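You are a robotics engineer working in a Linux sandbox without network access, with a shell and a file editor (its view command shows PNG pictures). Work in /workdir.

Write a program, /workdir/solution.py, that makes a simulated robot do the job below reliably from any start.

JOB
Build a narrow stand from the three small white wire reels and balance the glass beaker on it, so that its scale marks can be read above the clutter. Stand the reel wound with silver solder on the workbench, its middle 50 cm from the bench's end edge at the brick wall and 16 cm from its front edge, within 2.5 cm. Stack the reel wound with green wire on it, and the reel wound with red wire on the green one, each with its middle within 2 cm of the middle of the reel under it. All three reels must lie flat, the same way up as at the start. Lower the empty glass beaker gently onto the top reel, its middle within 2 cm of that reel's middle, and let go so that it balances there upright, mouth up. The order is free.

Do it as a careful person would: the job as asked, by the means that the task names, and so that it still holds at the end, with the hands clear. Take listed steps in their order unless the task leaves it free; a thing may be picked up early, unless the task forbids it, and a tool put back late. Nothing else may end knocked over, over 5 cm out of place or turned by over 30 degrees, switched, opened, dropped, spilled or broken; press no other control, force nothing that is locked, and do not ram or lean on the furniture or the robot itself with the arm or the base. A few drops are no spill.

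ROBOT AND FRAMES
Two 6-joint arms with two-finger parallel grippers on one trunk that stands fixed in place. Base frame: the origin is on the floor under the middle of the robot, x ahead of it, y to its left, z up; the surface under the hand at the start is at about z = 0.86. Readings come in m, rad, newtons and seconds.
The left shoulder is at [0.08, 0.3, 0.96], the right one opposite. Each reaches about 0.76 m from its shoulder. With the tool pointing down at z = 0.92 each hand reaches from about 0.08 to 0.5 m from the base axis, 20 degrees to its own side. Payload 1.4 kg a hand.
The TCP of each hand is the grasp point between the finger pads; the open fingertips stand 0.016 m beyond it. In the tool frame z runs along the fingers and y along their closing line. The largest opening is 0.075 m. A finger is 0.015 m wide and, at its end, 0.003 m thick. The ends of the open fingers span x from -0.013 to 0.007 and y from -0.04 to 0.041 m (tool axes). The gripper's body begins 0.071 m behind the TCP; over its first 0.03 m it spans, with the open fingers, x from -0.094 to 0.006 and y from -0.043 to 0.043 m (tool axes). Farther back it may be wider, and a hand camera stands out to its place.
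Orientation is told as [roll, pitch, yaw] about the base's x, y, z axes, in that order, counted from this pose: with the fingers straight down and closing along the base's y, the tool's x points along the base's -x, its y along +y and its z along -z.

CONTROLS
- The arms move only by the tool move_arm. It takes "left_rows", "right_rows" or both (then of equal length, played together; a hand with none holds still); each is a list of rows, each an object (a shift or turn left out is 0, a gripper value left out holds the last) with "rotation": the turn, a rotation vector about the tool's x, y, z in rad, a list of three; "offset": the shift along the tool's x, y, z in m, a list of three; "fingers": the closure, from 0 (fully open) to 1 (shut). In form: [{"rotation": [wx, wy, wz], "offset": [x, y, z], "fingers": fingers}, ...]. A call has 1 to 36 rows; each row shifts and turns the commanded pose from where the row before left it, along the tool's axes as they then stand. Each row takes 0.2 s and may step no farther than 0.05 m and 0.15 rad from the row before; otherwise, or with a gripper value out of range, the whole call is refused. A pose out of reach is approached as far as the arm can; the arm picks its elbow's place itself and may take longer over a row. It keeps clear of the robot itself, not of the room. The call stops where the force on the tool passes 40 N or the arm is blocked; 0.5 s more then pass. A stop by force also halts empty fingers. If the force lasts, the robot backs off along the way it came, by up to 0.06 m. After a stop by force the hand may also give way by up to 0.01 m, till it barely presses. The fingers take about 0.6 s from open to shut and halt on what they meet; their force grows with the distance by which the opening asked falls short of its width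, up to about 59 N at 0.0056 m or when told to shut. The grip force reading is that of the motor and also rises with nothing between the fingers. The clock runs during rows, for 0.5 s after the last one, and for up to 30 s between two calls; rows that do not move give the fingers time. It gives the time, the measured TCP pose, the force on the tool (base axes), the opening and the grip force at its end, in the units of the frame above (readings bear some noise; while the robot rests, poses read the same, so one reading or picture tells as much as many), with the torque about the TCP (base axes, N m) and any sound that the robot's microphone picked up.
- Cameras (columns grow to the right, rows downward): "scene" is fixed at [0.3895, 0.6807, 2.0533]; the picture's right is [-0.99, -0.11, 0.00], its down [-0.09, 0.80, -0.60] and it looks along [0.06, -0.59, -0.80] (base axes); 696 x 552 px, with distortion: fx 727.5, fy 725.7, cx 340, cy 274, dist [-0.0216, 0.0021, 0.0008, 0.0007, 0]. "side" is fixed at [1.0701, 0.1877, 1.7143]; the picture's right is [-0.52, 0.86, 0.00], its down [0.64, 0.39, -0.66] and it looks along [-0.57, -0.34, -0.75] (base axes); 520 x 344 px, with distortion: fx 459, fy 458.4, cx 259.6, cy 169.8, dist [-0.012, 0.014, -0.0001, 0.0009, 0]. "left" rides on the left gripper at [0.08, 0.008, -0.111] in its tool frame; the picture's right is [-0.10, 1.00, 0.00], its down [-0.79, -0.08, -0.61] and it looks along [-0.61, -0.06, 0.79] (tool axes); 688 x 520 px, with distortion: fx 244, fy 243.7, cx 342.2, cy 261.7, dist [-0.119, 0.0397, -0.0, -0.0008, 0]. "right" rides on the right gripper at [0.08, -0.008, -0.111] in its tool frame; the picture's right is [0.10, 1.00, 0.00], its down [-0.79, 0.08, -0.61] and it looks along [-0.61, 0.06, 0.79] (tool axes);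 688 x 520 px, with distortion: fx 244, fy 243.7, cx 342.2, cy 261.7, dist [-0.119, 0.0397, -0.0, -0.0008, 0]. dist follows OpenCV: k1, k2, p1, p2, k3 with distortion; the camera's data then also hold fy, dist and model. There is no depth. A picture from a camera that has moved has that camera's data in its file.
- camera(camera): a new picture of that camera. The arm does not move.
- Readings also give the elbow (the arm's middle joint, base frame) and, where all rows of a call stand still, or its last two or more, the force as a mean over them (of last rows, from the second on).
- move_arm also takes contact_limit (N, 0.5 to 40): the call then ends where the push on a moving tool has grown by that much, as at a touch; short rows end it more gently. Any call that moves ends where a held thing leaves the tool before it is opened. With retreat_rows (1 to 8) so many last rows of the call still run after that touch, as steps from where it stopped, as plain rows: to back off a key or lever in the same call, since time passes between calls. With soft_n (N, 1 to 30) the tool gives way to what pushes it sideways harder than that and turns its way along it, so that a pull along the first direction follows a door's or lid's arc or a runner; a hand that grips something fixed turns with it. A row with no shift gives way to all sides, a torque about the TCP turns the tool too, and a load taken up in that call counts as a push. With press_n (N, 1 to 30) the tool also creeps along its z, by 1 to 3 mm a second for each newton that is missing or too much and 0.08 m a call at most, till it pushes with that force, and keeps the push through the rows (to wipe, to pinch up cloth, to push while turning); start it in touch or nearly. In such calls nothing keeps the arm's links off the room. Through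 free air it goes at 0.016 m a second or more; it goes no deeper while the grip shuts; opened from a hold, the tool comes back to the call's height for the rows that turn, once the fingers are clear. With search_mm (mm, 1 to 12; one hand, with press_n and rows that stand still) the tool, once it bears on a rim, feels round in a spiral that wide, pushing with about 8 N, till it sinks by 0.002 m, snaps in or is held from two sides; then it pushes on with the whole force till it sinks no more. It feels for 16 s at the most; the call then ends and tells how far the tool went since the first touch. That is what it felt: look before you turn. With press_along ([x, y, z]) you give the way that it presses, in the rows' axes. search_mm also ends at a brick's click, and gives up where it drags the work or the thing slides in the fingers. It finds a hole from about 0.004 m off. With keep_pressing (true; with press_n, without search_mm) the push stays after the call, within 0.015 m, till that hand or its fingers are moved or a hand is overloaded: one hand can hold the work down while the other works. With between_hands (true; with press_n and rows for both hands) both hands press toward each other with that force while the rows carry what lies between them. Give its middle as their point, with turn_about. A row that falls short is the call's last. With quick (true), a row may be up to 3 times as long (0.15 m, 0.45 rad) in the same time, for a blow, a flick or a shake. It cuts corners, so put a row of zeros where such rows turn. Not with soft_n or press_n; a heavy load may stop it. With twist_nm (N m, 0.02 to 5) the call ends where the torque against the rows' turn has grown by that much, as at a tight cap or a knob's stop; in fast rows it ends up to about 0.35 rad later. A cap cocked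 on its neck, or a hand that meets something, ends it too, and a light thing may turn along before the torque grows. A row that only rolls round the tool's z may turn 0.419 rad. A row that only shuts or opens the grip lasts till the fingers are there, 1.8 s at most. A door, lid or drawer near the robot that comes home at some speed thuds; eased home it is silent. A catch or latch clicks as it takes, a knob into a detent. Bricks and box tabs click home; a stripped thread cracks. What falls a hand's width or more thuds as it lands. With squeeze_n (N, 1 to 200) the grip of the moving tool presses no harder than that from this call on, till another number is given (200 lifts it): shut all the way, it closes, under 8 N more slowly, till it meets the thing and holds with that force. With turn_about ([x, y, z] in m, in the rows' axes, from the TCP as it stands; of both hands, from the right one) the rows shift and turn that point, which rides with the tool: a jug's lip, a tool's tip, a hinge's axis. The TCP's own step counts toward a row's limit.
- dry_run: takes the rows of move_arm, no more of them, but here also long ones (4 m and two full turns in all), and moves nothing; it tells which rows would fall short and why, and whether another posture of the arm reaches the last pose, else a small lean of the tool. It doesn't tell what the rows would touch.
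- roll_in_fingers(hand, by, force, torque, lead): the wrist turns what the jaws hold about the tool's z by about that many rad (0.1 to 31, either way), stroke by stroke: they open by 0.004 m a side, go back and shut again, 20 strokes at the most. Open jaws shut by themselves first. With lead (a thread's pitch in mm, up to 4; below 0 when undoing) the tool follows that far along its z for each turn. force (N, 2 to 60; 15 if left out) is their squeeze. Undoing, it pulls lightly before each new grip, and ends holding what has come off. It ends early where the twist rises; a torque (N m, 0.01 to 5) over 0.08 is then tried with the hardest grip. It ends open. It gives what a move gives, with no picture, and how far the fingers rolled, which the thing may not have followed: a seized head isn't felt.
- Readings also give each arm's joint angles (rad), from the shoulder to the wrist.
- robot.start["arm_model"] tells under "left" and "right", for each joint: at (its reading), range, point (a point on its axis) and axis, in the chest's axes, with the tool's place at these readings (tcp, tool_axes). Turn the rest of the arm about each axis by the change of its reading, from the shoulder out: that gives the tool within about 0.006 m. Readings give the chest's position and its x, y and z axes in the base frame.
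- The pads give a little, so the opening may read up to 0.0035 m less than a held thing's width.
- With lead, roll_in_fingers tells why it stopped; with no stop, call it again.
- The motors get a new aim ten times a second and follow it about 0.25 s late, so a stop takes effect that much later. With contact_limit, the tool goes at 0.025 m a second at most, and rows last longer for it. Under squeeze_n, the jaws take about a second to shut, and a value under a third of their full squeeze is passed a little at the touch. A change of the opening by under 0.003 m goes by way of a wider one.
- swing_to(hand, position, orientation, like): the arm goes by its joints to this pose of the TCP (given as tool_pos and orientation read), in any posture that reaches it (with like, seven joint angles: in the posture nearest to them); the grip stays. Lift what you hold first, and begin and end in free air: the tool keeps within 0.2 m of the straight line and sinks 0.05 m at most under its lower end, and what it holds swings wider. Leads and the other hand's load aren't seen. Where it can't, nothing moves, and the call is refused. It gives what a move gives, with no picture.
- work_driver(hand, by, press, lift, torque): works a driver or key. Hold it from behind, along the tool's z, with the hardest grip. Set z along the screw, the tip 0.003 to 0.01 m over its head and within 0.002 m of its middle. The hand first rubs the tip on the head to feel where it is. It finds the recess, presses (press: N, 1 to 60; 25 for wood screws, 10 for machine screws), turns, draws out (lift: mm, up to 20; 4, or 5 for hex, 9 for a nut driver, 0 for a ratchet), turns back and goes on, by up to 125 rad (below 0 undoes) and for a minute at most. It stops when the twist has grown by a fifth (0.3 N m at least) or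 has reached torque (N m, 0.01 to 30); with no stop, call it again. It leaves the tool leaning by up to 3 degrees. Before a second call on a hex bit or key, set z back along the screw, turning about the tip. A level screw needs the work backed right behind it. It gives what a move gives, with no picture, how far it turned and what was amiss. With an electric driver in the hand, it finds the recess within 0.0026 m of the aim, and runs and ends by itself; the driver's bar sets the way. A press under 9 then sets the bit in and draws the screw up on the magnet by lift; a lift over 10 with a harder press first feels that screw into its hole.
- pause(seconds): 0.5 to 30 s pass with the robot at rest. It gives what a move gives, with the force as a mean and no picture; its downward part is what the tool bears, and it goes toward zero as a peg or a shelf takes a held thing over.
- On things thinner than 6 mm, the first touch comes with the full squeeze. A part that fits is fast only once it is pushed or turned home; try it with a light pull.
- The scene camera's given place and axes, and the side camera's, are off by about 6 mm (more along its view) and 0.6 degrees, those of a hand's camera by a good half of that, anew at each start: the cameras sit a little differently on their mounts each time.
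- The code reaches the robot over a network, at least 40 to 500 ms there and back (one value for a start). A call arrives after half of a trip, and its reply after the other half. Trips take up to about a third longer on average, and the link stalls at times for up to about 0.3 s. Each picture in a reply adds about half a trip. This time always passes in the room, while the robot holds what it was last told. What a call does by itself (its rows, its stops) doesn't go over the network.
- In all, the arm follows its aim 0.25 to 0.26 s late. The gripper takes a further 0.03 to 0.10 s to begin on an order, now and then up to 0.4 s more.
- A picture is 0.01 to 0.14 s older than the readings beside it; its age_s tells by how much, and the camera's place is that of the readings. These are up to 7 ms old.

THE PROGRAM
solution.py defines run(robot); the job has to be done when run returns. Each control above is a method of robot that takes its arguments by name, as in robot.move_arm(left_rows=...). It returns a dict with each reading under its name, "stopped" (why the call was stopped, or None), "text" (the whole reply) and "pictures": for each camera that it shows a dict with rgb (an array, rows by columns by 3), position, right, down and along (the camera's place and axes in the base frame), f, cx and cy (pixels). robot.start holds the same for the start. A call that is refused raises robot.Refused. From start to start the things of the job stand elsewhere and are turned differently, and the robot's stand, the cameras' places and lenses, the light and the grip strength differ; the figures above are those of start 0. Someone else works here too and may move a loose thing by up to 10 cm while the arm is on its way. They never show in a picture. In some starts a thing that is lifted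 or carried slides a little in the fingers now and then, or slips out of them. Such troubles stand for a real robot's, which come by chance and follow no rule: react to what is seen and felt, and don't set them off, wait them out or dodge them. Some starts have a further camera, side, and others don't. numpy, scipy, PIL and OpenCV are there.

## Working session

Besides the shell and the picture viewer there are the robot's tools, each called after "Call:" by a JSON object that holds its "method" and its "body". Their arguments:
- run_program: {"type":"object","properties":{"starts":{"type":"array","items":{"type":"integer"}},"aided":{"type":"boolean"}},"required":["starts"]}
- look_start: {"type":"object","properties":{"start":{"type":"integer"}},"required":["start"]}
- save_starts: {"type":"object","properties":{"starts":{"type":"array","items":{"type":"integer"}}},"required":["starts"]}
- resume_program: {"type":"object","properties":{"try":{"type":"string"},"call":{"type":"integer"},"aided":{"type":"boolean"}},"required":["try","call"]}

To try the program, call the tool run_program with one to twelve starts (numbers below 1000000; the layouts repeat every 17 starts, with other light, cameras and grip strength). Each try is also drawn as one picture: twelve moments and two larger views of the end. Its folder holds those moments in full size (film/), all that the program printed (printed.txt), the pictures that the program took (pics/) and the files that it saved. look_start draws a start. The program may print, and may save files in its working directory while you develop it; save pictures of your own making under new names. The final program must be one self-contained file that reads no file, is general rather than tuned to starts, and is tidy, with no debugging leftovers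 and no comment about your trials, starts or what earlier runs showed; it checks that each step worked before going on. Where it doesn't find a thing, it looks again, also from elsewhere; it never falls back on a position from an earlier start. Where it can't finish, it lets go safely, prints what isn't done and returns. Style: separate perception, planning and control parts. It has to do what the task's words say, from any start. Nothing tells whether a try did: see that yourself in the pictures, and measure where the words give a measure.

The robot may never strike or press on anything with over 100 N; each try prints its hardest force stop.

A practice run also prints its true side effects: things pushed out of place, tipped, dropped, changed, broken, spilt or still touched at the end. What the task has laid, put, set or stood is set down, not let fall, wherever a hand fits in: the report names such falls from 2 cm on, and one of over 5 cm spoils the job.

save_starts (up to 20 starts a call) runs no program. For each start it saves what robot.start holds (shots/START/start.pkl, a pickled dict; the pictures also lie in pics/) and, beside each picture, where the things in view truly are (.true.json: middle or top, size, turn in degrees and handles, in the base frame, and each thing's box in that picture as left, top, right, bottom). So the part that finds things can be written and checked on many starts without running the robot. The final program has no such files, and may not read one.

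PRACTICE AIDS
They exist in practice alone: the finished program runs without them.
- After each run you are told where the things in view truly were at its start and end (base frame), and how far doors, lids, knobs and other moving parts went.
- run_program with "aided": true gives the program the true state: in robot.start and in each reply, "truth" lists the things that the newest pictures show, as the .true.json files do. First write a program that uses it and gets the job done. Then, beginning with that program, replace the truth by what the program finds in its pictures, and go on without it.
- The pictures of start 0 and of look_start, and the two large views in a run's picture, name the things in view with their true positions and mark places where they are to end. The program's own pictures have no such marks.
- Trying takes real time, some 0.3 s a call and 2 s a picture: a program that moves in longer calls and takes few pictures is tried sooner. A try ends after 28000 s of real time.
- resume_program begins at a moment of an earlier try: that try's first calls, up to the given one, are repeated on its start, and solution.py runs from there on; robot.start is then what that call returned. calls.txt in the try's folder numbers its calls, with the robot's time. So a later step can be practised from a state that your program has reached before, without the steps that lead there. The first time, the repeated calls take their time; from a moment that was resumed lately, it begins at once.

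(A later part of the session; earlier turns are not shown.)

View /workdir/pics/cl_scene.png

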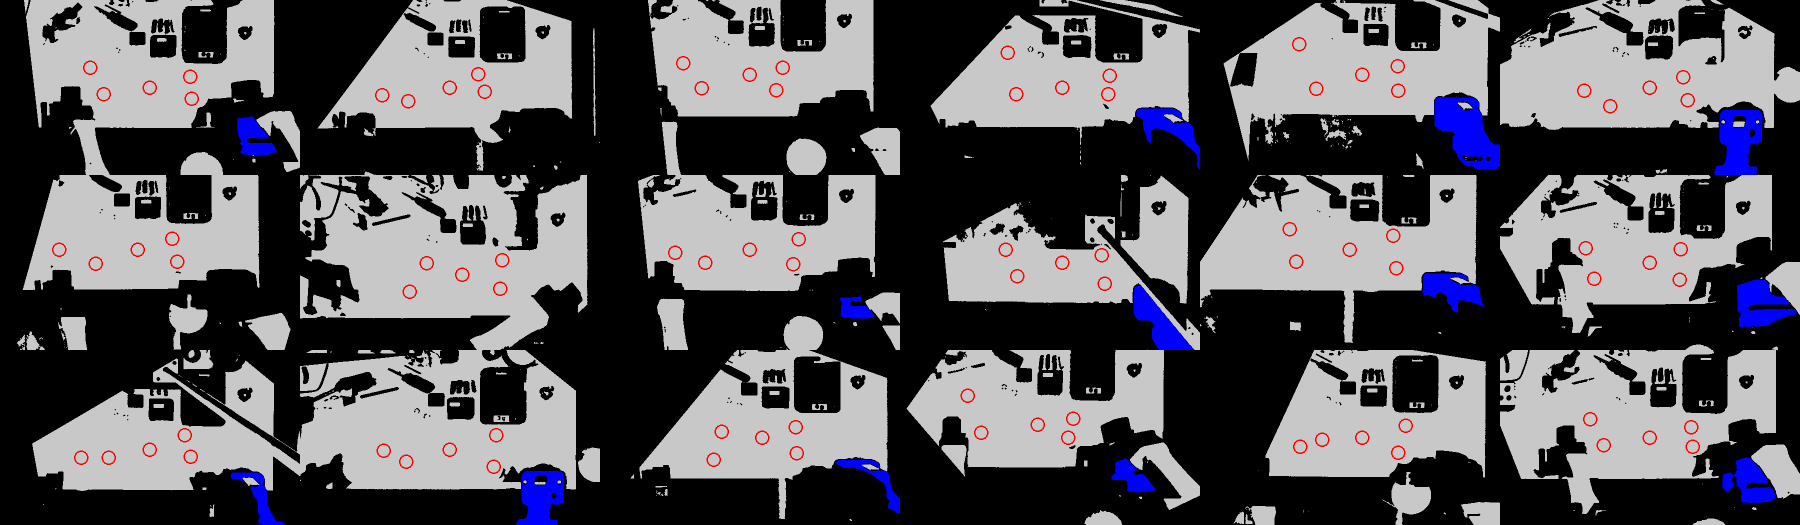

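```bash
cd /workdir && ls && cat build.sh && cat src/00_head.py src/10_view.py src/11_bench.py
```

```text
build.sh
common.py
pics
probe_lib.py
runs
shots
sol.py
solution.py
src
start0
t_bench.py
t_cal.py
t_find.py
t_hand.py
t_reg.py
t_tip.py
#!/bin/bash
cd /workdir; cat src/[0-9]*.py > sol.py; [ "$1" = run ] && cat sol.py dev_tail.py > solution.py; [ "$1" = final ] && cp sol.py solution.py; true
"""Stack three wire reels at a marked-off spot of the bench and stand the beaker on them.

Perception  finds the bench's edges and fits outlines of the reels and the beaker to pictures.
Planning    chooses hand, tool lean and a low, clear way over the bench for each carry.
Control     steers the soft arms by their readings and by what the hand cameras see.
Job         strings the carries together and checks each of them.
"""
from dataclasses import dataclass
from functools import cached_property

import cv2
import numpy as np
from scipy import ndimage, sparse
from scipy.optimize import least_squares
from scipy.sparse.csgraph import dijkstra
from scipy.spatial.transform import Rotation

BENCH_Z = 0.86
FROM_END_EDGE = 0.50
FROM_FRONT_EDGE = 0.16

UP = np.array([0.0, 0.0, 1.0])
TOOL_DOWN = np.diag([-1.0, 1.0, -1.0])


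@dataclass(frozen=True)
class Thing:
    name: str
    radius: float
    height: float
    is_reel: bool = True


SOLDER = Thing("solder reel", radius=0.026, height=0.028)
GREEN = Thing("green reel", radius=0.026, height=0.028)
RED = Thing("red reel", radius=0.026, height=0.028)
BEAKER = Thing("beaker", radius=0.034, height=0.095, is_reel=False)
STACK = (SOLDER, GREEN, RED, BEAKER)
WINDING_RADIUS = 0.0207
FLANGE = 0.002


class Failure(Exception):
    """A step did not work."""


def unit(v):
    return v / np.linalg.norm(v, axis=-1, keepdims=True)


def flat(v):
    """The level part of a vector."""
    return np.array([v[0], v[1], 0.0])


def on_bench(xy, height=0.0):
    xy = np.asarray(xy, float)[..., :2]
    return np.concatenate([xy, np.full(xy.shape[:-1] + (1,), BENCH_Z + height)], axis=-1)


def apart(a, b):
    """Level distance of two points."""
    return float(np.hypot(a[0] - b[0], a[1] - b[1]))


def turn(vector):
    return Rotation.from_rotvec(vector).as_matrix()


def mesh(*axes):
    return np.stack(np.meshgrid(*axes, indexing="ij"), axis=-1)


# --------------------------------------------------------------------------------------------
# Perception
# --------------------------------------------------------------------------------------------

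def sample(image, pixels, outside=0.0):
    """Interpolated image values at an array of (column, row) places."""
    places = pixels.reshape(-1, 2).astype(np.float32)
    padded = np.zeros((-(-len(places) // 1024) * 1024, 2), np.float32)
    padded[:len(places)] = places
    values = cv2.remap(image, padded.reshape(-1, 1024, 2), None, cv2.INTER_LINEAR,
                       borderValue=(outside,) * 4)
    values = values.reshape((len(padded),) + image.shape[2:])[:len(places)]
    return values.reshape(pixels.shape[:-1] + image.shape[2:])


def ramp(values, low, high):
    return np.clip((values - low) / (high - low), 0, 1).astype(np.float32)


def disc(size):
    return cv2.getStructuringElement(cv2.MORPH_ELLIPSE, (size, size))


class View:
    """A picture, its camera and the cues that are read from it."""

    def __init__(self, picture):
        self.rgb = np.asarray(picture["rgb"], np.float32)
        self.origin = np.array(picture["position"], float)
        axes = np.array([picture["right"], picture["down"], picture["along"]], float).T
        self.axes = Rotation.from_matrix(axes).as_matrix()
        self.focal = np.array([picture["f"], picture.get("fy", picture["f"])])
        self.centre = np.array([picture["cx"], picture["cy"]])
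        self.distortion = np.array(picture.get("dist", np.zeros(5)), float)

    def correct(self, shift, rotation):
        """Shift and turn the camera from where it was said to be."""
        self.origin, self.axes = self.origin + shift, rotation @ self.axes
        return self

    def project(self, points):
        return self.pixels((points - self.origin) @ self.axes)

    def pixels(self, local):
        """Pixels of points in the camera's axes; what lies behind it lands far outside."""
        depth = np.maximum(local[..., 2], 1e-3)
        x, y = np.clip(local[..., 0] / depth, -4, 4), np.clip(local[..., 1] / depth, -4, 4)
        k1, k2, p1, p2, k3 = self.distortion
        r2 = x * x + y * y
        gain = 1 + r2 * (k1 + r2 * (k2 + r2 * k3)) + 2 * (p1 * y + p2 * x)
        return np.stack([x * gain + p2 * r2, y * gain + p1 * r2], -1) * self.focal + self.centre

    def shows(self, pixels, margin=1):
        size = np.array(self.rgb.shape[1::-1])
        return np.all((pixels >= margin) & (pixels <= size - 1 - margin), axis=-1)

    @cached_property
    def colour(self):
        """The picture scaled so that the white bench top is about (1, 1, 1)."""
        pixels = self.project(on_bench(mesh(np.arange(0.4, 0.8, 0.005),
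                                            np.arange(-0.5, 0.4, 0.005))))
        seen = sample(self.rgb, pixels)[self.shows(pixels)]
        if len(seen) < 100:
            seen = self.rgb.reshape(-1, 3)
        low, high = np.percentile(seen.min(axis=1), [55, 90])
        white = seen[(seen.min(axis=1) >= low) & (seen.min(axis=1) <= high)].mean(axis=0)
        return self.rgb / np.maximum(white, 1)

    @cached_property
    def grey(self):
        return cv2.GaussianBlur(cv2.cvtColor(self.colour, cv2.COLOR_RGB2GRAY), (0, 0), 0.6)

    @cached_property
    def darkness(self):
        """How much darker than its white surroundings each pixel is."""
        around = cv2.morphologyEx(self.grey, cv2.MORPH_CLOSE, np.ones((61, 61), np.uint8))
        return 1 - self.grey / np.maximum(around, 0.05)

    @cached_property
    def lines(self):
        """Thin dark lines, as glass shows them."""
        around = cv2.morphologyEx(self.grey, cv2.MORPH_CLOSE, disc(7))
        return ramp(1 - self.grey / np.maximum(around, 0.2), 0.03, 0.25) * ramp(around, 0.25, 0.4)

    @cached_property
    def tint(self):
        """By how much red, green and blue each stand out over the other two."""
        colour = cv2.GaussianBlur(self.colour, (0, 0), 0.7)
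        others = np.maximum(np.roll(colour, 1, axis=2), np.roll(colour, 2, axis=2))
        return (colour - others) / (colour.max(axis=2, keepdims=True) + 0.08)

    @cached_property
    def whiteness(self):
        colour = cv2.GaussianBlur(self.colour, (0, 0), 0.7)
        saturation = 1 - colour.min(axis=2) / np.maximum(colour.max(axis=2), 0.05)
        return ramp(self.grey, 0.3, 0.55) * ramp(saturation, 0.35, 0.18)


PLAN_STEP = 0.002
PLAN_X = np.arange(0.1, 1.1, PLAN_STEP)
PLAN_Y = np.arange(-1.0, 0.7, PLAN_STEP)


@dataclass
class Bench:
    """The bench top's front corner at the wall and the ways of its edges from there."""
    corner: np.ndarray
    inward: np.ndarray
    along: np.ndarray

    @property
    def goal(self):
        return on_bench(self.corner + FROM_FRONT_EDGE * self.inward + FROM_END_EDGE * self.along)

    def margin(self, xy):
        """How far inside the two edges points lie."""
        return np.minimum((xy - self.corner) @ self.inward, (xy - self.corner) @ self.along)


def plan_of(view, image):
    """An image of the view, redrawn from above in the bench top's plane; NaN where unseen."""
    return sample(image, view.project(on_bench(mesh(PLAN_X, PLAN_Y))), outside=np.nan)


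def border_points(grey, white, axis):
    """Places where, going up an axis of the plan, dark ground gives way to a wide white top."""
    def mean_over(image, first, last):
        return np.mean([np.roll(image, -k, axis) for k in range(first, last + 1)], axis=0)

    slope = np.nan_to_num(np.gradient(grey, axis=axis))
    steepest = slope >= ndimage.maximum_filter1d(slope, 9, axis=axis)
    step = mean_over(grey, -5, -2) < 0.72 * mean_over(grey, 2, 5)
    cells = np.argwhere(steepest & step & (mean_over(white, 2, 16) > 0.85))
    before, at, after = (np.roll(slope, k, axis)[tuple(cells.T)] for k in (1, 0, -1))
    cells = cells.astype(float)
    cells[:, axis] += 0.5 * (after - before) / np.maximum(2 * at - before - after, 1e-6)
    return cells * PLAN_STEP + [PLAN_X[0], PLAN_Y[0]]


def outer_edge(points, top, angles):
    """The points on the straight edge that has the most support and the least top beyond it."""
    bins = np.arange(-1.5, 1.5, PLAN_STEP)
    best_score, best = 0.0, None
    for angle in angles:
        normal = np.array([np.cos(angle), np.sin(angle)])
        support = np.convolve(np.histogram(points @ normal, bins)[0], [0.7, 1, 0.7], "same")
        covered = np.cumsum(np.histogram(top @ normal, bins)[0])
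        beyond = (np.roll(covered, 3) - np.roll(covered, 103)) / 100
        score = np.where(support >= 25, support - 1.5 * beyond, 0)
        if score.max() > best_score:
            offset = bins[score.argmax()] + PLAN_STEP / 2
            best_score, best = score.max(), points[np.abs(points @ normal - offset) < 0.003]
    return best


def line_way(points, like):
    way = np.linalg.svd(points - points.mean(axis=0), full_matrices=False)[2][0]
    return way * np.sign(way @ like)


def find_edges(view):
    """Points on the bench's front edge and on its end edge; None for an edge that isn't seen."""
    grey = plan_of(view, view.grey)
    white = np.nan_to_num(plan_of(view, view.whiteness)) * (grey > 0.58)
    labels, count = ndimage.label((white > 0.5) & (np.hypot(*np.gradient(grey)) < 0.03))
    bright = ndimage.mean(grey > 0.85, labels, np.arange(count + 1)) > 0.1
    white *= ndimage.binary_dilation(bright[labels] & (labels > 0), iterations=4)
    top = mesh(PLAN_X, PLAN_Y)[white > 0.5]
    front = outer_edge(border_points(grey, white, 0), top[::4], np.radians(np.arange(-20, 20, 0.25)))
    if front is None:
        return None, None
    along = line_way(front, [0, 1])
    inward = np.array([along[1], -along[0]])
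    edge = front.mean(axis=0) @ inward
    points = border_points(grey, white, 1)
    angles = np.arctan2(along[1], along[0]) + np.radians(np.arange(-2, 2.1, 0.25))
    end = outer_edge(points[points @ inward > edge], top[top @ inward > edge], angles)
    return front, end


def bench_from(front, end):
    along = line_way(front, [0, 1])
    inward = np.array([along[1], -along[0]])
    edge = front.mean(axis=0) @ inward
    weights = 1 / (0.1 + np.abs(end @ inward - edge - FROM_FRONT_EDGE)) ** 2
    return Bench(edge * inward + np.average(end @ along, weights=weights) * along, inward, along)
```

```bash
cd /workdir && cat src/12_things.py src/13_fixed.py
```

```text
STEP, DARK_INSIDE, DARK_LINE = range(3)
GOOD_MATCH = 0.45


@dataclass
class Sighting:
    """The middle of a thing's foot, its axis, and the share of its outline that was seen."""
    foot: np.ndarray
    axis: np.ndarray
    match: float


def facing(feet, axis, eye):
    """Frames (axes in rows) of round things: toward the eye, across, and up their axis."""
    toward = eye - feet
    toward = unit(toward - (toward @ axis)[..., None] * axis)
    return np.stack([toward, np.cross(axis, toward), np.broadcast_to(axis, toward.shape)], -2)


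def ring(radius, height, degrees):
    radius, height, angle = np.broadcast_arrays(radius, height, np.radians(degrees))
    return np.stack([radius * np.cos(angle), radius * np.sin(angle), height], -1)


def likeness(view, thing, feet, axis):
    """How much the picture looks like the thing standing at each of many places (at most 1)."""
    frames = facing(feet, axis, view.origin)
    eye = np.einsum("nij,nj->ni", frames, view.origin - feet)
    to_camera = (frames @ view.axes).astype(np.float32)
    origins = ((feet - view.origin) @ view.axes).astype(np.float32)[:, None]

    def read(image, points, outside=0.0):
        return sample(image, view.pixels(points.astype(np.float32) @ to_camera + origins), outside)

    around = np.arange(0, 360, 10.0)
    if not thing.is_reel:
        lines = cv2.GaussianBlur(cv2.dilate(view.lines, disc(3)), (0, 0), 1.0)
        graze = np.degrees(np.arccos(np.minimum(thing.radius / eye[:, :1], 1)))
        sides, heights = graze * np.repeat([-1, 1], 8), np.tile(np.linspace(0.01, 0.08, 8), 2)
        rim, wide, narrow = (read(lines, ring(thing.radius + grow, thing.height, around))
                             for grow in (0.001, 0.010, -0.008))
        wall, beside = (read(lines, ring(thing.radius + grow, heights, sides))
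                        for grow in (0.0, 0.008))
        clear = ramp(read(view.darkness, ring(0.02, thing.height, around[::3])), 0.6, 0.35)
        return ((0.7 * (rim - 0.35 * (wide + narrow)).mean(1) + 0.3 * (wall - beside).mean(1))
                * (0.5 + 0.5 * clear.mean(1)))

    angles = np.linspace(-66, 66, 12)
    slope = np.maximum(eye[:, 2:] - thing.height, 0) / np.maximum(eye[:, :1] - thing.radius, 1e-3)
    across, toward = (WINDING_RADIUS * f(np.radians(angles)) for f in (np.sin, np.cos))
    eaves = np.sqrt(thing.radius ** 2 - across ** 2) - toward
    bare = np.maximum(thing.height - 2 * FLANGE - eaves * slope, 0)
    if thing is SOLDER:
        wire = ramp(view.darkness, 0.15, 0.45) * ramp(view.tint[..., 0], 0.16, 0.08)
        wire *= ramp(view.tint[..., 1], 0.07, 0.02)
        weights = bare * (0.15 + np.abs(across) / WINDING_RADIUS)
    else:
        wire = ramp(view.tint[..., 0 if thing is RED else 1], 0.02, 0.2 if thing is RED else 0.12)
        weights = bare
    band = np.mean([read(wire, ring(WINDING_RADIUS, FLANGE + share * bare, angles))
                    for share in (0.25, 0.5, 0.75)], axis=0)
    band = (band * weights).sum(1) / np.maximum(weights.sum(1), 0.03)
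    pale = view.whiteness * ramp(view.darkness, 0.45, 0.25) * (1 - wire)
    lid = np.concatenate([ring(0.021, thing.height, around[::2]),
                          ring(0.009, thing.height, around[::6])])
    skirt = np.concatenate([ring(0.028, 0.0, np.linspace(-80, 80, 9)),
                            ring(0.027, 0.012, [-85, 85]), ring(0.027, 0.006, [-85, 85])])
    inner, outer = (read(view.grey, ring(thing.radius + grow, thing.height, around[::2]))
                    for grow in (-0.003, 0.003))
    rim = ramp(np.abs(inner - outer) / np.maximum(inner, 0.3), 0.01, 0.07).mean(1)
    return (np.sqrt(band) * (0.4 + 0.6 * rim) * read(pale, lid).mean(1) ** 3
            * (1 - read(wire, skirt, 0.5).mean(1)) ** 2)


def hidden_by(points, eye, radius, low, high):
    """Whether an upright solid cylinder stands between points and the eye."""
    rays = eye - points
    rise = np.where(np.abs(rays[:, 2]) < 1e-6, 1e-6, rays[:, 2])
    ends = np.clip(np.sort([(low - points[:, 2]) / rise, (high - points[:, 2]) / rise], 0), 0, 1)
    nearest = -(points[:, :2] * rays[:, :2]).sum(1) / (rays[:, :2] ** 2).sum(1)
    passing = points[:, :2] + np.clip(nearest, *ends)[:, None] * rays[:, :2]
    return (ends[1] > ends[0] + 1e-6) & (np.linalg.norm(passing, axis=1) < radius)


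def outline(thing, eye, covered):
    """The visible outline in the thing's facing frame: points, ways, kinds of edge, weights."""
    def arc(radius, height, first, last, count, kind, weight):
        angles = np.linspace(first, last, count)
        return ring(radius, height, angles), ring(1.0, 0.0, angles + 90), kind, weight

    def sides(radius, low, high, count, kind, weight):
        sign = np.repeat([-1.0, 1.0], count)
        graze = np.degrees(np.arccos(min(radius / eye[0], 1)))
        heights = np.tile(np.linspace(low, high, count), 2)
        return ring(radius, heights, sign * graze), sign[:, None] * UP, kind, weight

    def under_lid(piece):
        shown = ~hidden_by(piece[0], eye, thing.radius + 0.001, eaves, thing.height)
        return piece[0][shown], piece[1][shown], *piece[2:]

    eaves = thing.height - FLANGE
    if thing.is_reel:
        pieces = [arc(thing.radius, eaves, -42, 42, 18, STEP, 1.0),
                  under_lid(sides(WINDING_RADIUS, 0.005, eaves - 0.003, 12, DARK_INSIDE, 1.0)),
                  under_lid(arc(WINDING_RADIUS, FLANGE, -70, 70, 22, STEP, 1.0)),
                  under_lid(arc(thing.radius, FLANGE / 4, -85, 85, 24, DARK_LINE, 0.4))]
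        if not covered:
            pieces.append(arc(thing.radius, thing.height, 75, 285, 32, STEP, 0.4))
    else:
        steep = float(ramp((eye[2] - thing.height) / eye[0], 0.2, 0.7))
        pieces = [arc(thing.radius + 0.001, 0.094, 0, 354, 60, DARK_LINE, 0.3 + 0.7 * steep),
                  sides(thing.radius, 0.006, 0.045, 18, DARK_INSIDE, 1.0),
                  sides(thing.radius, 0.048, 0.085, 12, DARK_INSIDE, 0.5),
                  arc(thing.radius - 0.0015, 0.003, -70, 70, 20, DARK_LINE, 0.7),
                  arc(thing.radius - 0.0054, 0.0025, 70, 290, 28, DARK_INSIDE, 0.7)]
    points, ways, kinds, weights = zip(*pieces)
    counts = [len(p) for p in points]
    return (np.concatenate(points), np.concatenate(ways),
            np.repeat(kinds, counts), np.repeat(weights, counts))


def nearest_edges(view, pixels, normals, kinds, reach, length):
    """For outline pixels: how far along their normals the likeliest edge is, and how clear."""
    shifts = np.arange(-reach - 3, reach + 3.1, 0.25)
    lines = pixels[:, None] + shifts[:, None] * normals[:, None]
    sideways = (normals[:, ::-1] * [-1, 1])[:, None]
    profile = np.mean([sample(view.grey, lines + k * length * sideways, np.nan)
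                       for k in (-1, -0.5, 0, 0.5, 1)], axis=0)
    level = np.maximum(ndimage.maximum_filter1d(np.nan_to_num(profile), 17, axis=1), 0.35)
    rise = (np.roll(profile, -5, 1) - np.roll(profile, 5, 1)) / level
    dip = (np.minimum(np.roll(profile, -9, 1), np.roll(profile, 9, 1)) - profile) / level
    answer = np.nan_to_num(np.choose(kinds[:, None], [np.abs(rise), rise, 1.5 * dip]))
    peaks = (answer >= np.roll(answer, 1, 1)) & (answer >= np.roll(answer, -1, 1))
    clear = np.where(peaks & (np.abs(shifts) <= reach), np.maximum(answer, 0), 0)
    best = (np.sqrt(clear) * np.exp(-0.5 * (shifts / reach) ** 2)).argmax(axis=1)
    return shifts[best], clear[np.arange(len(best)), best]


def snap_outline(view, thing, foot, axis, loose, covered, change):
    """Draw the thing's outline onto the picture's edges, from a first change of its pose."""
    tilts = facing(foot, axis, view.origin)[:2]
    stiffness = np.array([0.05, 0.05, loose[0], loose[1], loose[1]]) ** -2.0

    def pose(change):
        return foot + change[:3], unit(axis + change[3:] @ tilts)

    def drawn(change, points):
        place, upward = pose(change)
        return view.project(place + points @ facing(place, upward, view.origin))

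    size = view.focal[0] * thing.radius / np.linalg.norm(foot - view.origin)
    for share in (0.16, 0.12, 0.09, 0.06, 0.04, 0.04):
        place, upward = pose(change)
        eye = facing(place, upward, view.origin) @ (view.origin - place)
        points, ways, kinds, weights = outline(thing, eye, covered)
        pixels = drawn(change, points)
        normals = unit(drawn(change, points + 1e-4 * ways) - pixels + 1e-9)[:, ::-1] * [-1, 1]
        shifts, clear = nearest_edges(view, pixels, normals, kinds, max(share * size, 2), size / 20)
        seen = ramp(clear / weights ** 2, 0.02, 0.2) if thing.is_reel else ramp(clear, 0.015, 0.06)
        slopes = np.stack([((drawn(change + step, points) - pixels) * normals).sum(1) / 1e-5
                           for step in np.eye(5) * 1e-5], axis=1)
        gaps = shifts
        for slack in (share * size, 1.0, 0.7, 0.7):
            trusted = slopes.T * weights * seen / (1 + (gaps / slack) ** 2)
            step = np.linalg.solve(trusted @ slopes + np.diag(stiffness),
                                   trusted @ shifts - stiffness * change)
            gaps = shifts - slopes @ step
        change = change + step
    weights = weights * np.where(view.shows(pixels, 4), 1, 0.3)
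    match = np.average(seen * ramp(np.abs(gaps), 1.2 + size / 40, 0.4), weights=weights)
    return Sighting(*pose(change), float(match))


def fit_outline(view, thing, foot, axis, loose, covered=False):
    """The best fit of the thing's outline near a pose.

    `loose` tells how far the height (m) and the axis (rad) may be off what is given.
    """
    ray = foot - view.origin
    shifts = [np.zeros(3), *(0.004 * view.axes.T[:2]), *(-0.004 * view.axes.T[:2])]
    if loose[0] > 0.002:
        shifts += [share * ray for share in (-0.14, -0.07, 0.07, 0.14)]
    return max((snap_outline(view, thing, foot, axis, loose, covered, np.append(shift, [0, 0]))
                for shift in shifts), key=lambda sighting: sighting.match)


def find_thing(view, thing, feet, loose, tries=3):
    """Scored sightings of the thing upright near the likeliest of many places, the best first."""
    feet = feet[view.shows(view.project(feet + UP * thing.height), 5)]
    if not len(feet):
        return []
    scores = np.concatenate([likeness(view, thing, part, UP)
                             for part in np.array_split(feet, len(feet) // 8000 + 1)])
    pixels = view.project(feet)
    least = 0.25 if thing.is_reel else 0.1
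    found = []
    for _ in range(tries):
        best = scores.argmax()
        if scores[best] < least:
            break
        sighting = fit_outline(view, thing, feet[best], UP, loose)
        score = likeness(view, thing, sighting.foot[None], sighting.axis)[0]
        if sighting.match >= GOOD_MATCH and score >= least:
            found.append((score * sighting.match ** 2, sighting))
        size = view.focal[0] * thing.radius / np.linalg.norm(feet[best] - view.origin)
        scores[np.linalg.norm(pixels - pixels[best], axis=1) < size / 2] = 0
    return sorted(found, key=lambda pair: -pair[0])


def places_near(foot, spread, lifts=(0.0,)):
    steps = np.arange(-spread, spread + 1e-6, 0.003)
    places = mesh(steps, steps, np.array(lifts)).reshape(-1, 3)
    return foot + places[np.hypot(places[:, 0], places[:, 1]) <= spread]


FINGERTIPS = np.array([[0.0033, -0.0394, 0.0155], [0.0033, 0.0386, 0.0155]])
FINGER_MIDDLES = np.array([[0.0, -0.043, -0.02], [0.0, 0.043, -0.02]])


def find_fingertip(grey, tip, middle):
    """The pixel of a dark finger's tip near where it should be; None unless it stands out."""
    pixels = mesh(np.arange(grey.shape[0]), np.arange(grey.shape[1]))[..., ::-1]
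    labels = ndimage.label(grey < 0.42)[0]
    votes = np.bincount(labels[np.linalg.norm(pixels - middle, axis=-1) < 12], minlength=2)
    finger = pixels[(labels == votes[1:].argmax() + 1) & (np.linalg.norm(pixels - tip, axis=-1) < 40)]
    if not len(finger):
        return None
    ahead = finger @ unit(tip - middle)
    found = finger[ahead > ahead.max() - 3].mean(axis=0)
    around = grey[np.linalg.norm(pixels - found, axis=-1) < 10]
    pointed = 0.12 < np.mean(around < 0.42) and np.mean(around < 0.6) < 0.36
    return found if pointed and np.linalg.norm(found - tip) < 22 else None


def lens_shift(view, grey, position, rotation):
    """How far a hand's camera sits from its given place (tool axes), by the open fingertips."""
    def drawn(points):
        return view.project(position + points @ rotation.T)

    tips = [find_fingertip(grey, *pair) for pair in zip(drawn(FINGERTIPS), drawn(FINGER_MIDDLES))]
    if any(tip is None for tip in tips):
        return None
    fit = least_squares(lambda shift: (drawn(FINGERTIPS - shift) - tips).ravel(), np.zeros(3))
    return fit.x if np.abs(fit.fun).max() < 2 else None


FIRM = (1e-4, 1e-3)
WORK_AREA = on_bench(mesh(np.arange(0.28, 0.82, 0.003), np.arange(-0.6, 0.46, 0.003))).reshape(-1, 3)


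class FixedCamera:
    """A camera of the room, whose given pose is refined by things that the hands have found."""

    def __init__(self, robot, name):
        self.robot, self.name = robot, name
        self.shift, self.rotation = np.zeros(3), np.eye(3)
        self.view = self.bench = None

    def refresh(self):
        picture = self.robot.camera(camera=self.name)["pictures"][self.name]
        self.view = View(picture).correct(self.shift, self.rotation)

    def candidates(self, thing):
        return find_thing(self.view, thing, WORK_AREA, FIRM, tries=4)

    def spot(self, thing, foot, spread):
        """Where this camera sees a thing that stands near the given place, or None."""
        found = find_thing(self.view, thing, places_near(foot, spread), FIRM, tries=2)
        return found[0][1].foot if found else None

    def register(self, feet):
        """Fit the camera's pose to the things' places and a square corner; find the bench."""
        front, end = find_edges(self.view)
        pairs = [(self.spot(thing, foot, 0.055), foot) for thing, foot in feet.items()]
        pairs = np.array([pair for pair in pairs if pair[0] is not None]).reshape(-1, 2, 3)

        def moved(change, points):
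            rays = (points - self.view.origin) @ turn(change[3:]).T
            origin = self.view.origin + change[:3]
            return (origin + rays * ((points[:, 2:] - origin[2]) / rays[:, 2:]))[:, :2]

        def misfit(change):
            errors = [change[:3] @ self.view.axes / [0.006, 0.006, 0.012], change[3:] / 0.0105,
                      np.arcsinh((moved(change, pairs[:, 0]) - pairs[:, 1, :2]).ravel() / 0.014) * 2]
            if end is not None:
                skew = (line_way(moved(change, on_bench(front)), [0, 1])
                        @ line_way(moved(change, on_bench(end)), [1, 0]))
                errors.append([skew / (0.001 + 0.0006 / np.ptp(end[:, 0]))])
            return np.concatenate(errors)

        change = least_squares(misfit, np.zeros(6), x_scale=0.01).x
        if end is not None:
            self.bench = bench_from(moved(change, on_bench(front)), moved(change, on_bench(end)))
        self.shift, self.rotation = self.shift + change[:3], turn(change[3:]) @ self.rotation
        self.view.correct(change[:3], turn(change[3:]))

    def clutter(self, feet):
        """Plan masks of what is not bare bench, the job's things aside, and of the blue vice."""
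        grey = np.nan_to_num(plan_of(self.view, self.view.grey))
        around = cv2.morphologyEx(grey, cv2.MORPH_CLOSE, np.ones((111, 111), np.uint8))
        taken = (grey < 0.72 * around) | ~(plan_of(self.view, self.view.whiteness) > 0.5)
        own = np.zeros(self.view.grey.shape, np.float32)
        for thing, foot in feet.items():
            hull = foot + ring(thing.radius + 0.014, [[0.0], [thing.height]], np.arange(0, 360, 20))
            pixels = self.view.project(hull.reshape(-1, 3)).astype(np.int32)
            cv2.fillConvexPoly(own, cv2.convexHull(pixels), 1.0)
        taken = ndimage.binary_opening(taken & ~(plan_of(self.view, own) > 0.5))
        blue = plan_of(self.view, np.ascontiguousarray(self.view.tint[..., 2])) > 0.17
        labels = ndimage.label(ndimage.binary_closing(ndimage.binary_opening(blue), iterations=4))[0]
        large = np.bincount(labels.ravel()) * PLAN_STEP ** 2 > 0.006
        return taken, large[labels] & (labels > 0)
```

```bash
cd /workdir && cat probe_lib.py common.py && cat solution.py | head -120
```

```text
import numpy as np, pickle, cv2
from scipy.spatial.transform import Rotation as Rot
DOWN=np.diag([-1.,1,-1])
def tool_R(az,lean):
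    return Rot.from_euler('ZY',[az,-lean]).as_matrix()@DOWN
def read_pose(r,h):
    return np.array(r[h+'_tool_pos']), Rot.from_euler('xyz',r[h+'_orientation']).as_matrix()@DOWN
LOG=[]
def log(tag,r):
    LOG.append((tag,r))
def dump():
    pickle.dump(LOG,open('log.pkl','wb'))
def truth(r,n):
    t=r.get('truth')
    if isinstance(t,dict): t=t.get('things',t)
    for th in t or []:
        if th['name']==n: return th
class Arm:
    def __init__(s,robot,h):
        s.robot=robot;s.h=h
        s.p,s.R=read_pose(robot.start,h)
        s.base=np.array([0.06,0.3 if h=='left' else -0.3])
    def az(s,p): return np.arctan2(p[1]-s.base[1],p[0]-s.base[0])
    def go(s,p,R=None,fingers=None,step=0.03,tag='',hold=0,**kw):
        p=np.array(p,float); R=s.R if R is None else R
        rv=Rot.from_matrix(s.R.T@R).as_rotvec()
        n=int(max(1,np.ceil(np.linalg.norm(p-s.p)/step),np.ceil(np.linalg.norm(rv)/0.12)))
        rows=[];Rc=s.R
        for i in range(n):
            row={'offset':(Rc.T@(p-s.p)/n).tolist(),'rotation':(rv/n).tolist()}
            if fingers is not None: row['fingers']=fingers
            rows.append(row); Rc=Rc@Rot.from_rotvec(rv/n).as_matrix()
        rows+=[{'offset':[0,0,0]}]*hold
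        r=s.robot.move_arm(**{s.h+'_rows':rows},**kw)
        s.p,s.R=p,R
        pm,Rm=read_pose(r,s.h)
        print(tag,s.h,'t',r['time'],'cmd',p.round(4),'err',((pm-p)*1000).round(1),np.degrees(Rot.from_matrix(Rm@R.T).as_rotvec()).round(1),'F',r[s.h+'_contact_force'],'w',r[s.h+'_gripper_width'],r[s.h+'_grasp_force'],r['stopped'])
        log(tag,r)
        return r
import pickle,json,numpy as np,glob,os,cv2
def load(s):
    d=pickle.load(open(f'/workdir/shots/{s}/start.pkl','rb'))
    t={}
    for f in glob.glob(f'/workdir/shots/{s}/pics/*.true.json'):
        for th in json.load(open(f))['things']:
            t.setdefault(th['name'],th)
    for th in json.load(open(f'/workdir/shots/{s}/pics/000_scene.true.json'))['things']: t[th['name']]=th
    return d,t
def proj(p,X):
    R=np.array([p['right'],p['down'],p['along']]); Y=(np.asarray(X)-p['position'])@R.T
    x=Y[...,0]/Y[...,2];y=Y[...,1]/Y[...,2];r2=x*x+y*y;k1,k2,p1,p2,k3=p['dist']
    g=1+k1*r2+k2*r2*r2
    return np.stack([p['f']*(x*g+2*p1*x*y+p2*(r2+2*x*x))+p['cx'],p['fy']*(y*g+p1*(r2+2*y*y)+2*p2*x*y)+p['cy']],-1),Y[...,2]
def circ(c,r,z,n=48):
    a=np.linspace(0,2*np.pi,n,endpoint=False); return np.stack([c[0]+r*np.cos(a),c[1]+r*np.sin(a),z+0*a],-1)
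def draw(im,p,X,col,k=1):
    uv,z=proj(p,X)
    if z.min()>0.02: cv2.polylines(im,[np.round(((uv+.5)*k-.5)*16).astype(np.int32)],True,col,1,cv2.LINE_AA,4)
def grid(ims,n):
    ims=list(ims)
    while len(ims)%n: ims.append(ims[0]*0)
    return np.vstack([np.hstack(ims[i:i+n]) for i in range(0,len(ims),n)])
import numpy as np, pickle, cv2
from scipy.spatial.transform import Rotation as Rot
DOWN=np.diag([-1.,1,-1])
def tool_R(az,lean):
    return Rot.from_euler('ZY',[az,-lean]).as_matrix()@DOWN
def read_pose(r,h):
    return np.array(r[h+'_tool_pos']), Rot.from_euler('xyz',r[h+'_orientation']).as_matrix()@DOWN
LOG=[]
def log(tag,r):
    LOG.append((tag,r))
def dump():
    pickle.dump(LOG,open('log.pkl','wb'))
def truth(r,n):
    t=r.get('truth')
    if isinstance(t,dict): t=t.get('things',t)
    for th in t or []:
        if th['name']==n: return th
class Arm:
    def __init__(s,robot,h):
        s.robot=robot;s.h=h
        s.p,s.R=read_pose(robot.start,h)
        s.base=np.array([0.06,0.3 if h=='left' else -0.3])
    def az(s,p): return np.arctan2(p[1]-s.base[1],p[0]-s.base[0])
    def go(s,p,R=None,fingers=None,step=0.03,tag='',hold=0,**kw):
        p=np.array(p,float); R=s.R if R is None else R
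        rv=Rot.from_matrix(s.R.T@R).as_rotvec()
        n=int(max(1,np.ceil(np.linalg.norm(p-s.p)/step),np.ceil(np.linalg.norm(rv)/0.12)))
        rows=[];Rc=s.R
        for i in range(n):
            row={'offset':(Rc.T@(p-s.p)/n).tolist(),'rotation':(rv/n).tolist()}
            if fingers is not None: row['fingers']=fingers
            rows.append(row); Rc=Rc@Rot.from_rotvec(rv/n).as_matrix()
        rows+=[{'offset':[0,0,0]}]*hold
        r=s.robot.move_arm(**{s.h+'_rows':rows},**kw)
        s.p,s.R=p,R
        pm,Rm=read_pose(r,s.h)
        print(tag,s.h,'t',r['time'],'cmd',p.round(4),'err',((pm-p)*1000).round(1),np.degrees(Rot.from_matrix(Rm@R.T).as_rotvec()).round(1),'F',r[s.h+'_contact_force'],'w',r[s.h+'_gripper_width'],r[s.h+'_grasp_force'],r['stopped'])
        log(tag,r)
        return r
def run(robot):
    import io,contextlib
    with contextlib.redirect_stdout(open('out.txt','w')): body(robot)
def body(robot):
    s=robot.start; log('start',s)
    A=Arm(robot,'right'); L=Arm(robot,'left')
    known={t['name']:np.array(t['centre']) for t in s['truth'] if 'centre' in t}
    def see(cam,n):
        r=robot.camera(camera=cam); log('cam:'+n,r); t=truth(r,n)
        if t: known[n]=np.array(t['centre'])
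        return known[n]*[1,1,0]+[0,0,.86]
    for a,sg in((A,-1),(L,1)):
        a.go([a.p[0],a.p[1],max(1.0,a.p[2]+.02)],tag='up')
        a.go([a.p[0],a.p[1],1.05],tool_R(a.az(a.p),.5),tag='up')
        a.go([0.30,sg*0.28,1.05],tool_R(0,.6),tag='park')
    see('scene','lab beaker');see('side','lab beaker');see('left','lab beaker');see('right','lab beaker')
    for a,n in [(A,'solder reel'),(A,'green wire reel'),(L,'red wire reel')]:
        c=see('scene',n)
        for lean,h in [(52,.15),(45,.11),(42,.085),(40,.06)][:4 if a is A else 3]:
            a.go(c+[0,0,h],tool_R(a.az(c),np.radians(lean)),tag='hover'); c=see(a.h,n)
        if n[0]=='g':
            for d in [1,1,1,-1,-1,-1,-1,-1,1,1,1]:
                a.go(a.p+[0,.004*d,0],tag='lat'); see(a.h,n)
        a.go(c+[-.02,0,.17],tool_R(a.az(c),np.radians(52)))
        if n[0]=='g': a.go([0.30,-0.28,1.05],tool_R(0,.6),tag='park')
    n='lab beaker'; b=see('scene',n)
    for back,h in [(.065,.2),(.065,.15),(.065,.11),(.065,.08),(.05,.08)]:
        az=L.az(b); f=np.array([np.cos(az),np.sin(az),0])
        L.go(b-f*back+[0,0,h],tool_R(az,np.radians(55))); b=see('left',n)
    dump()
```

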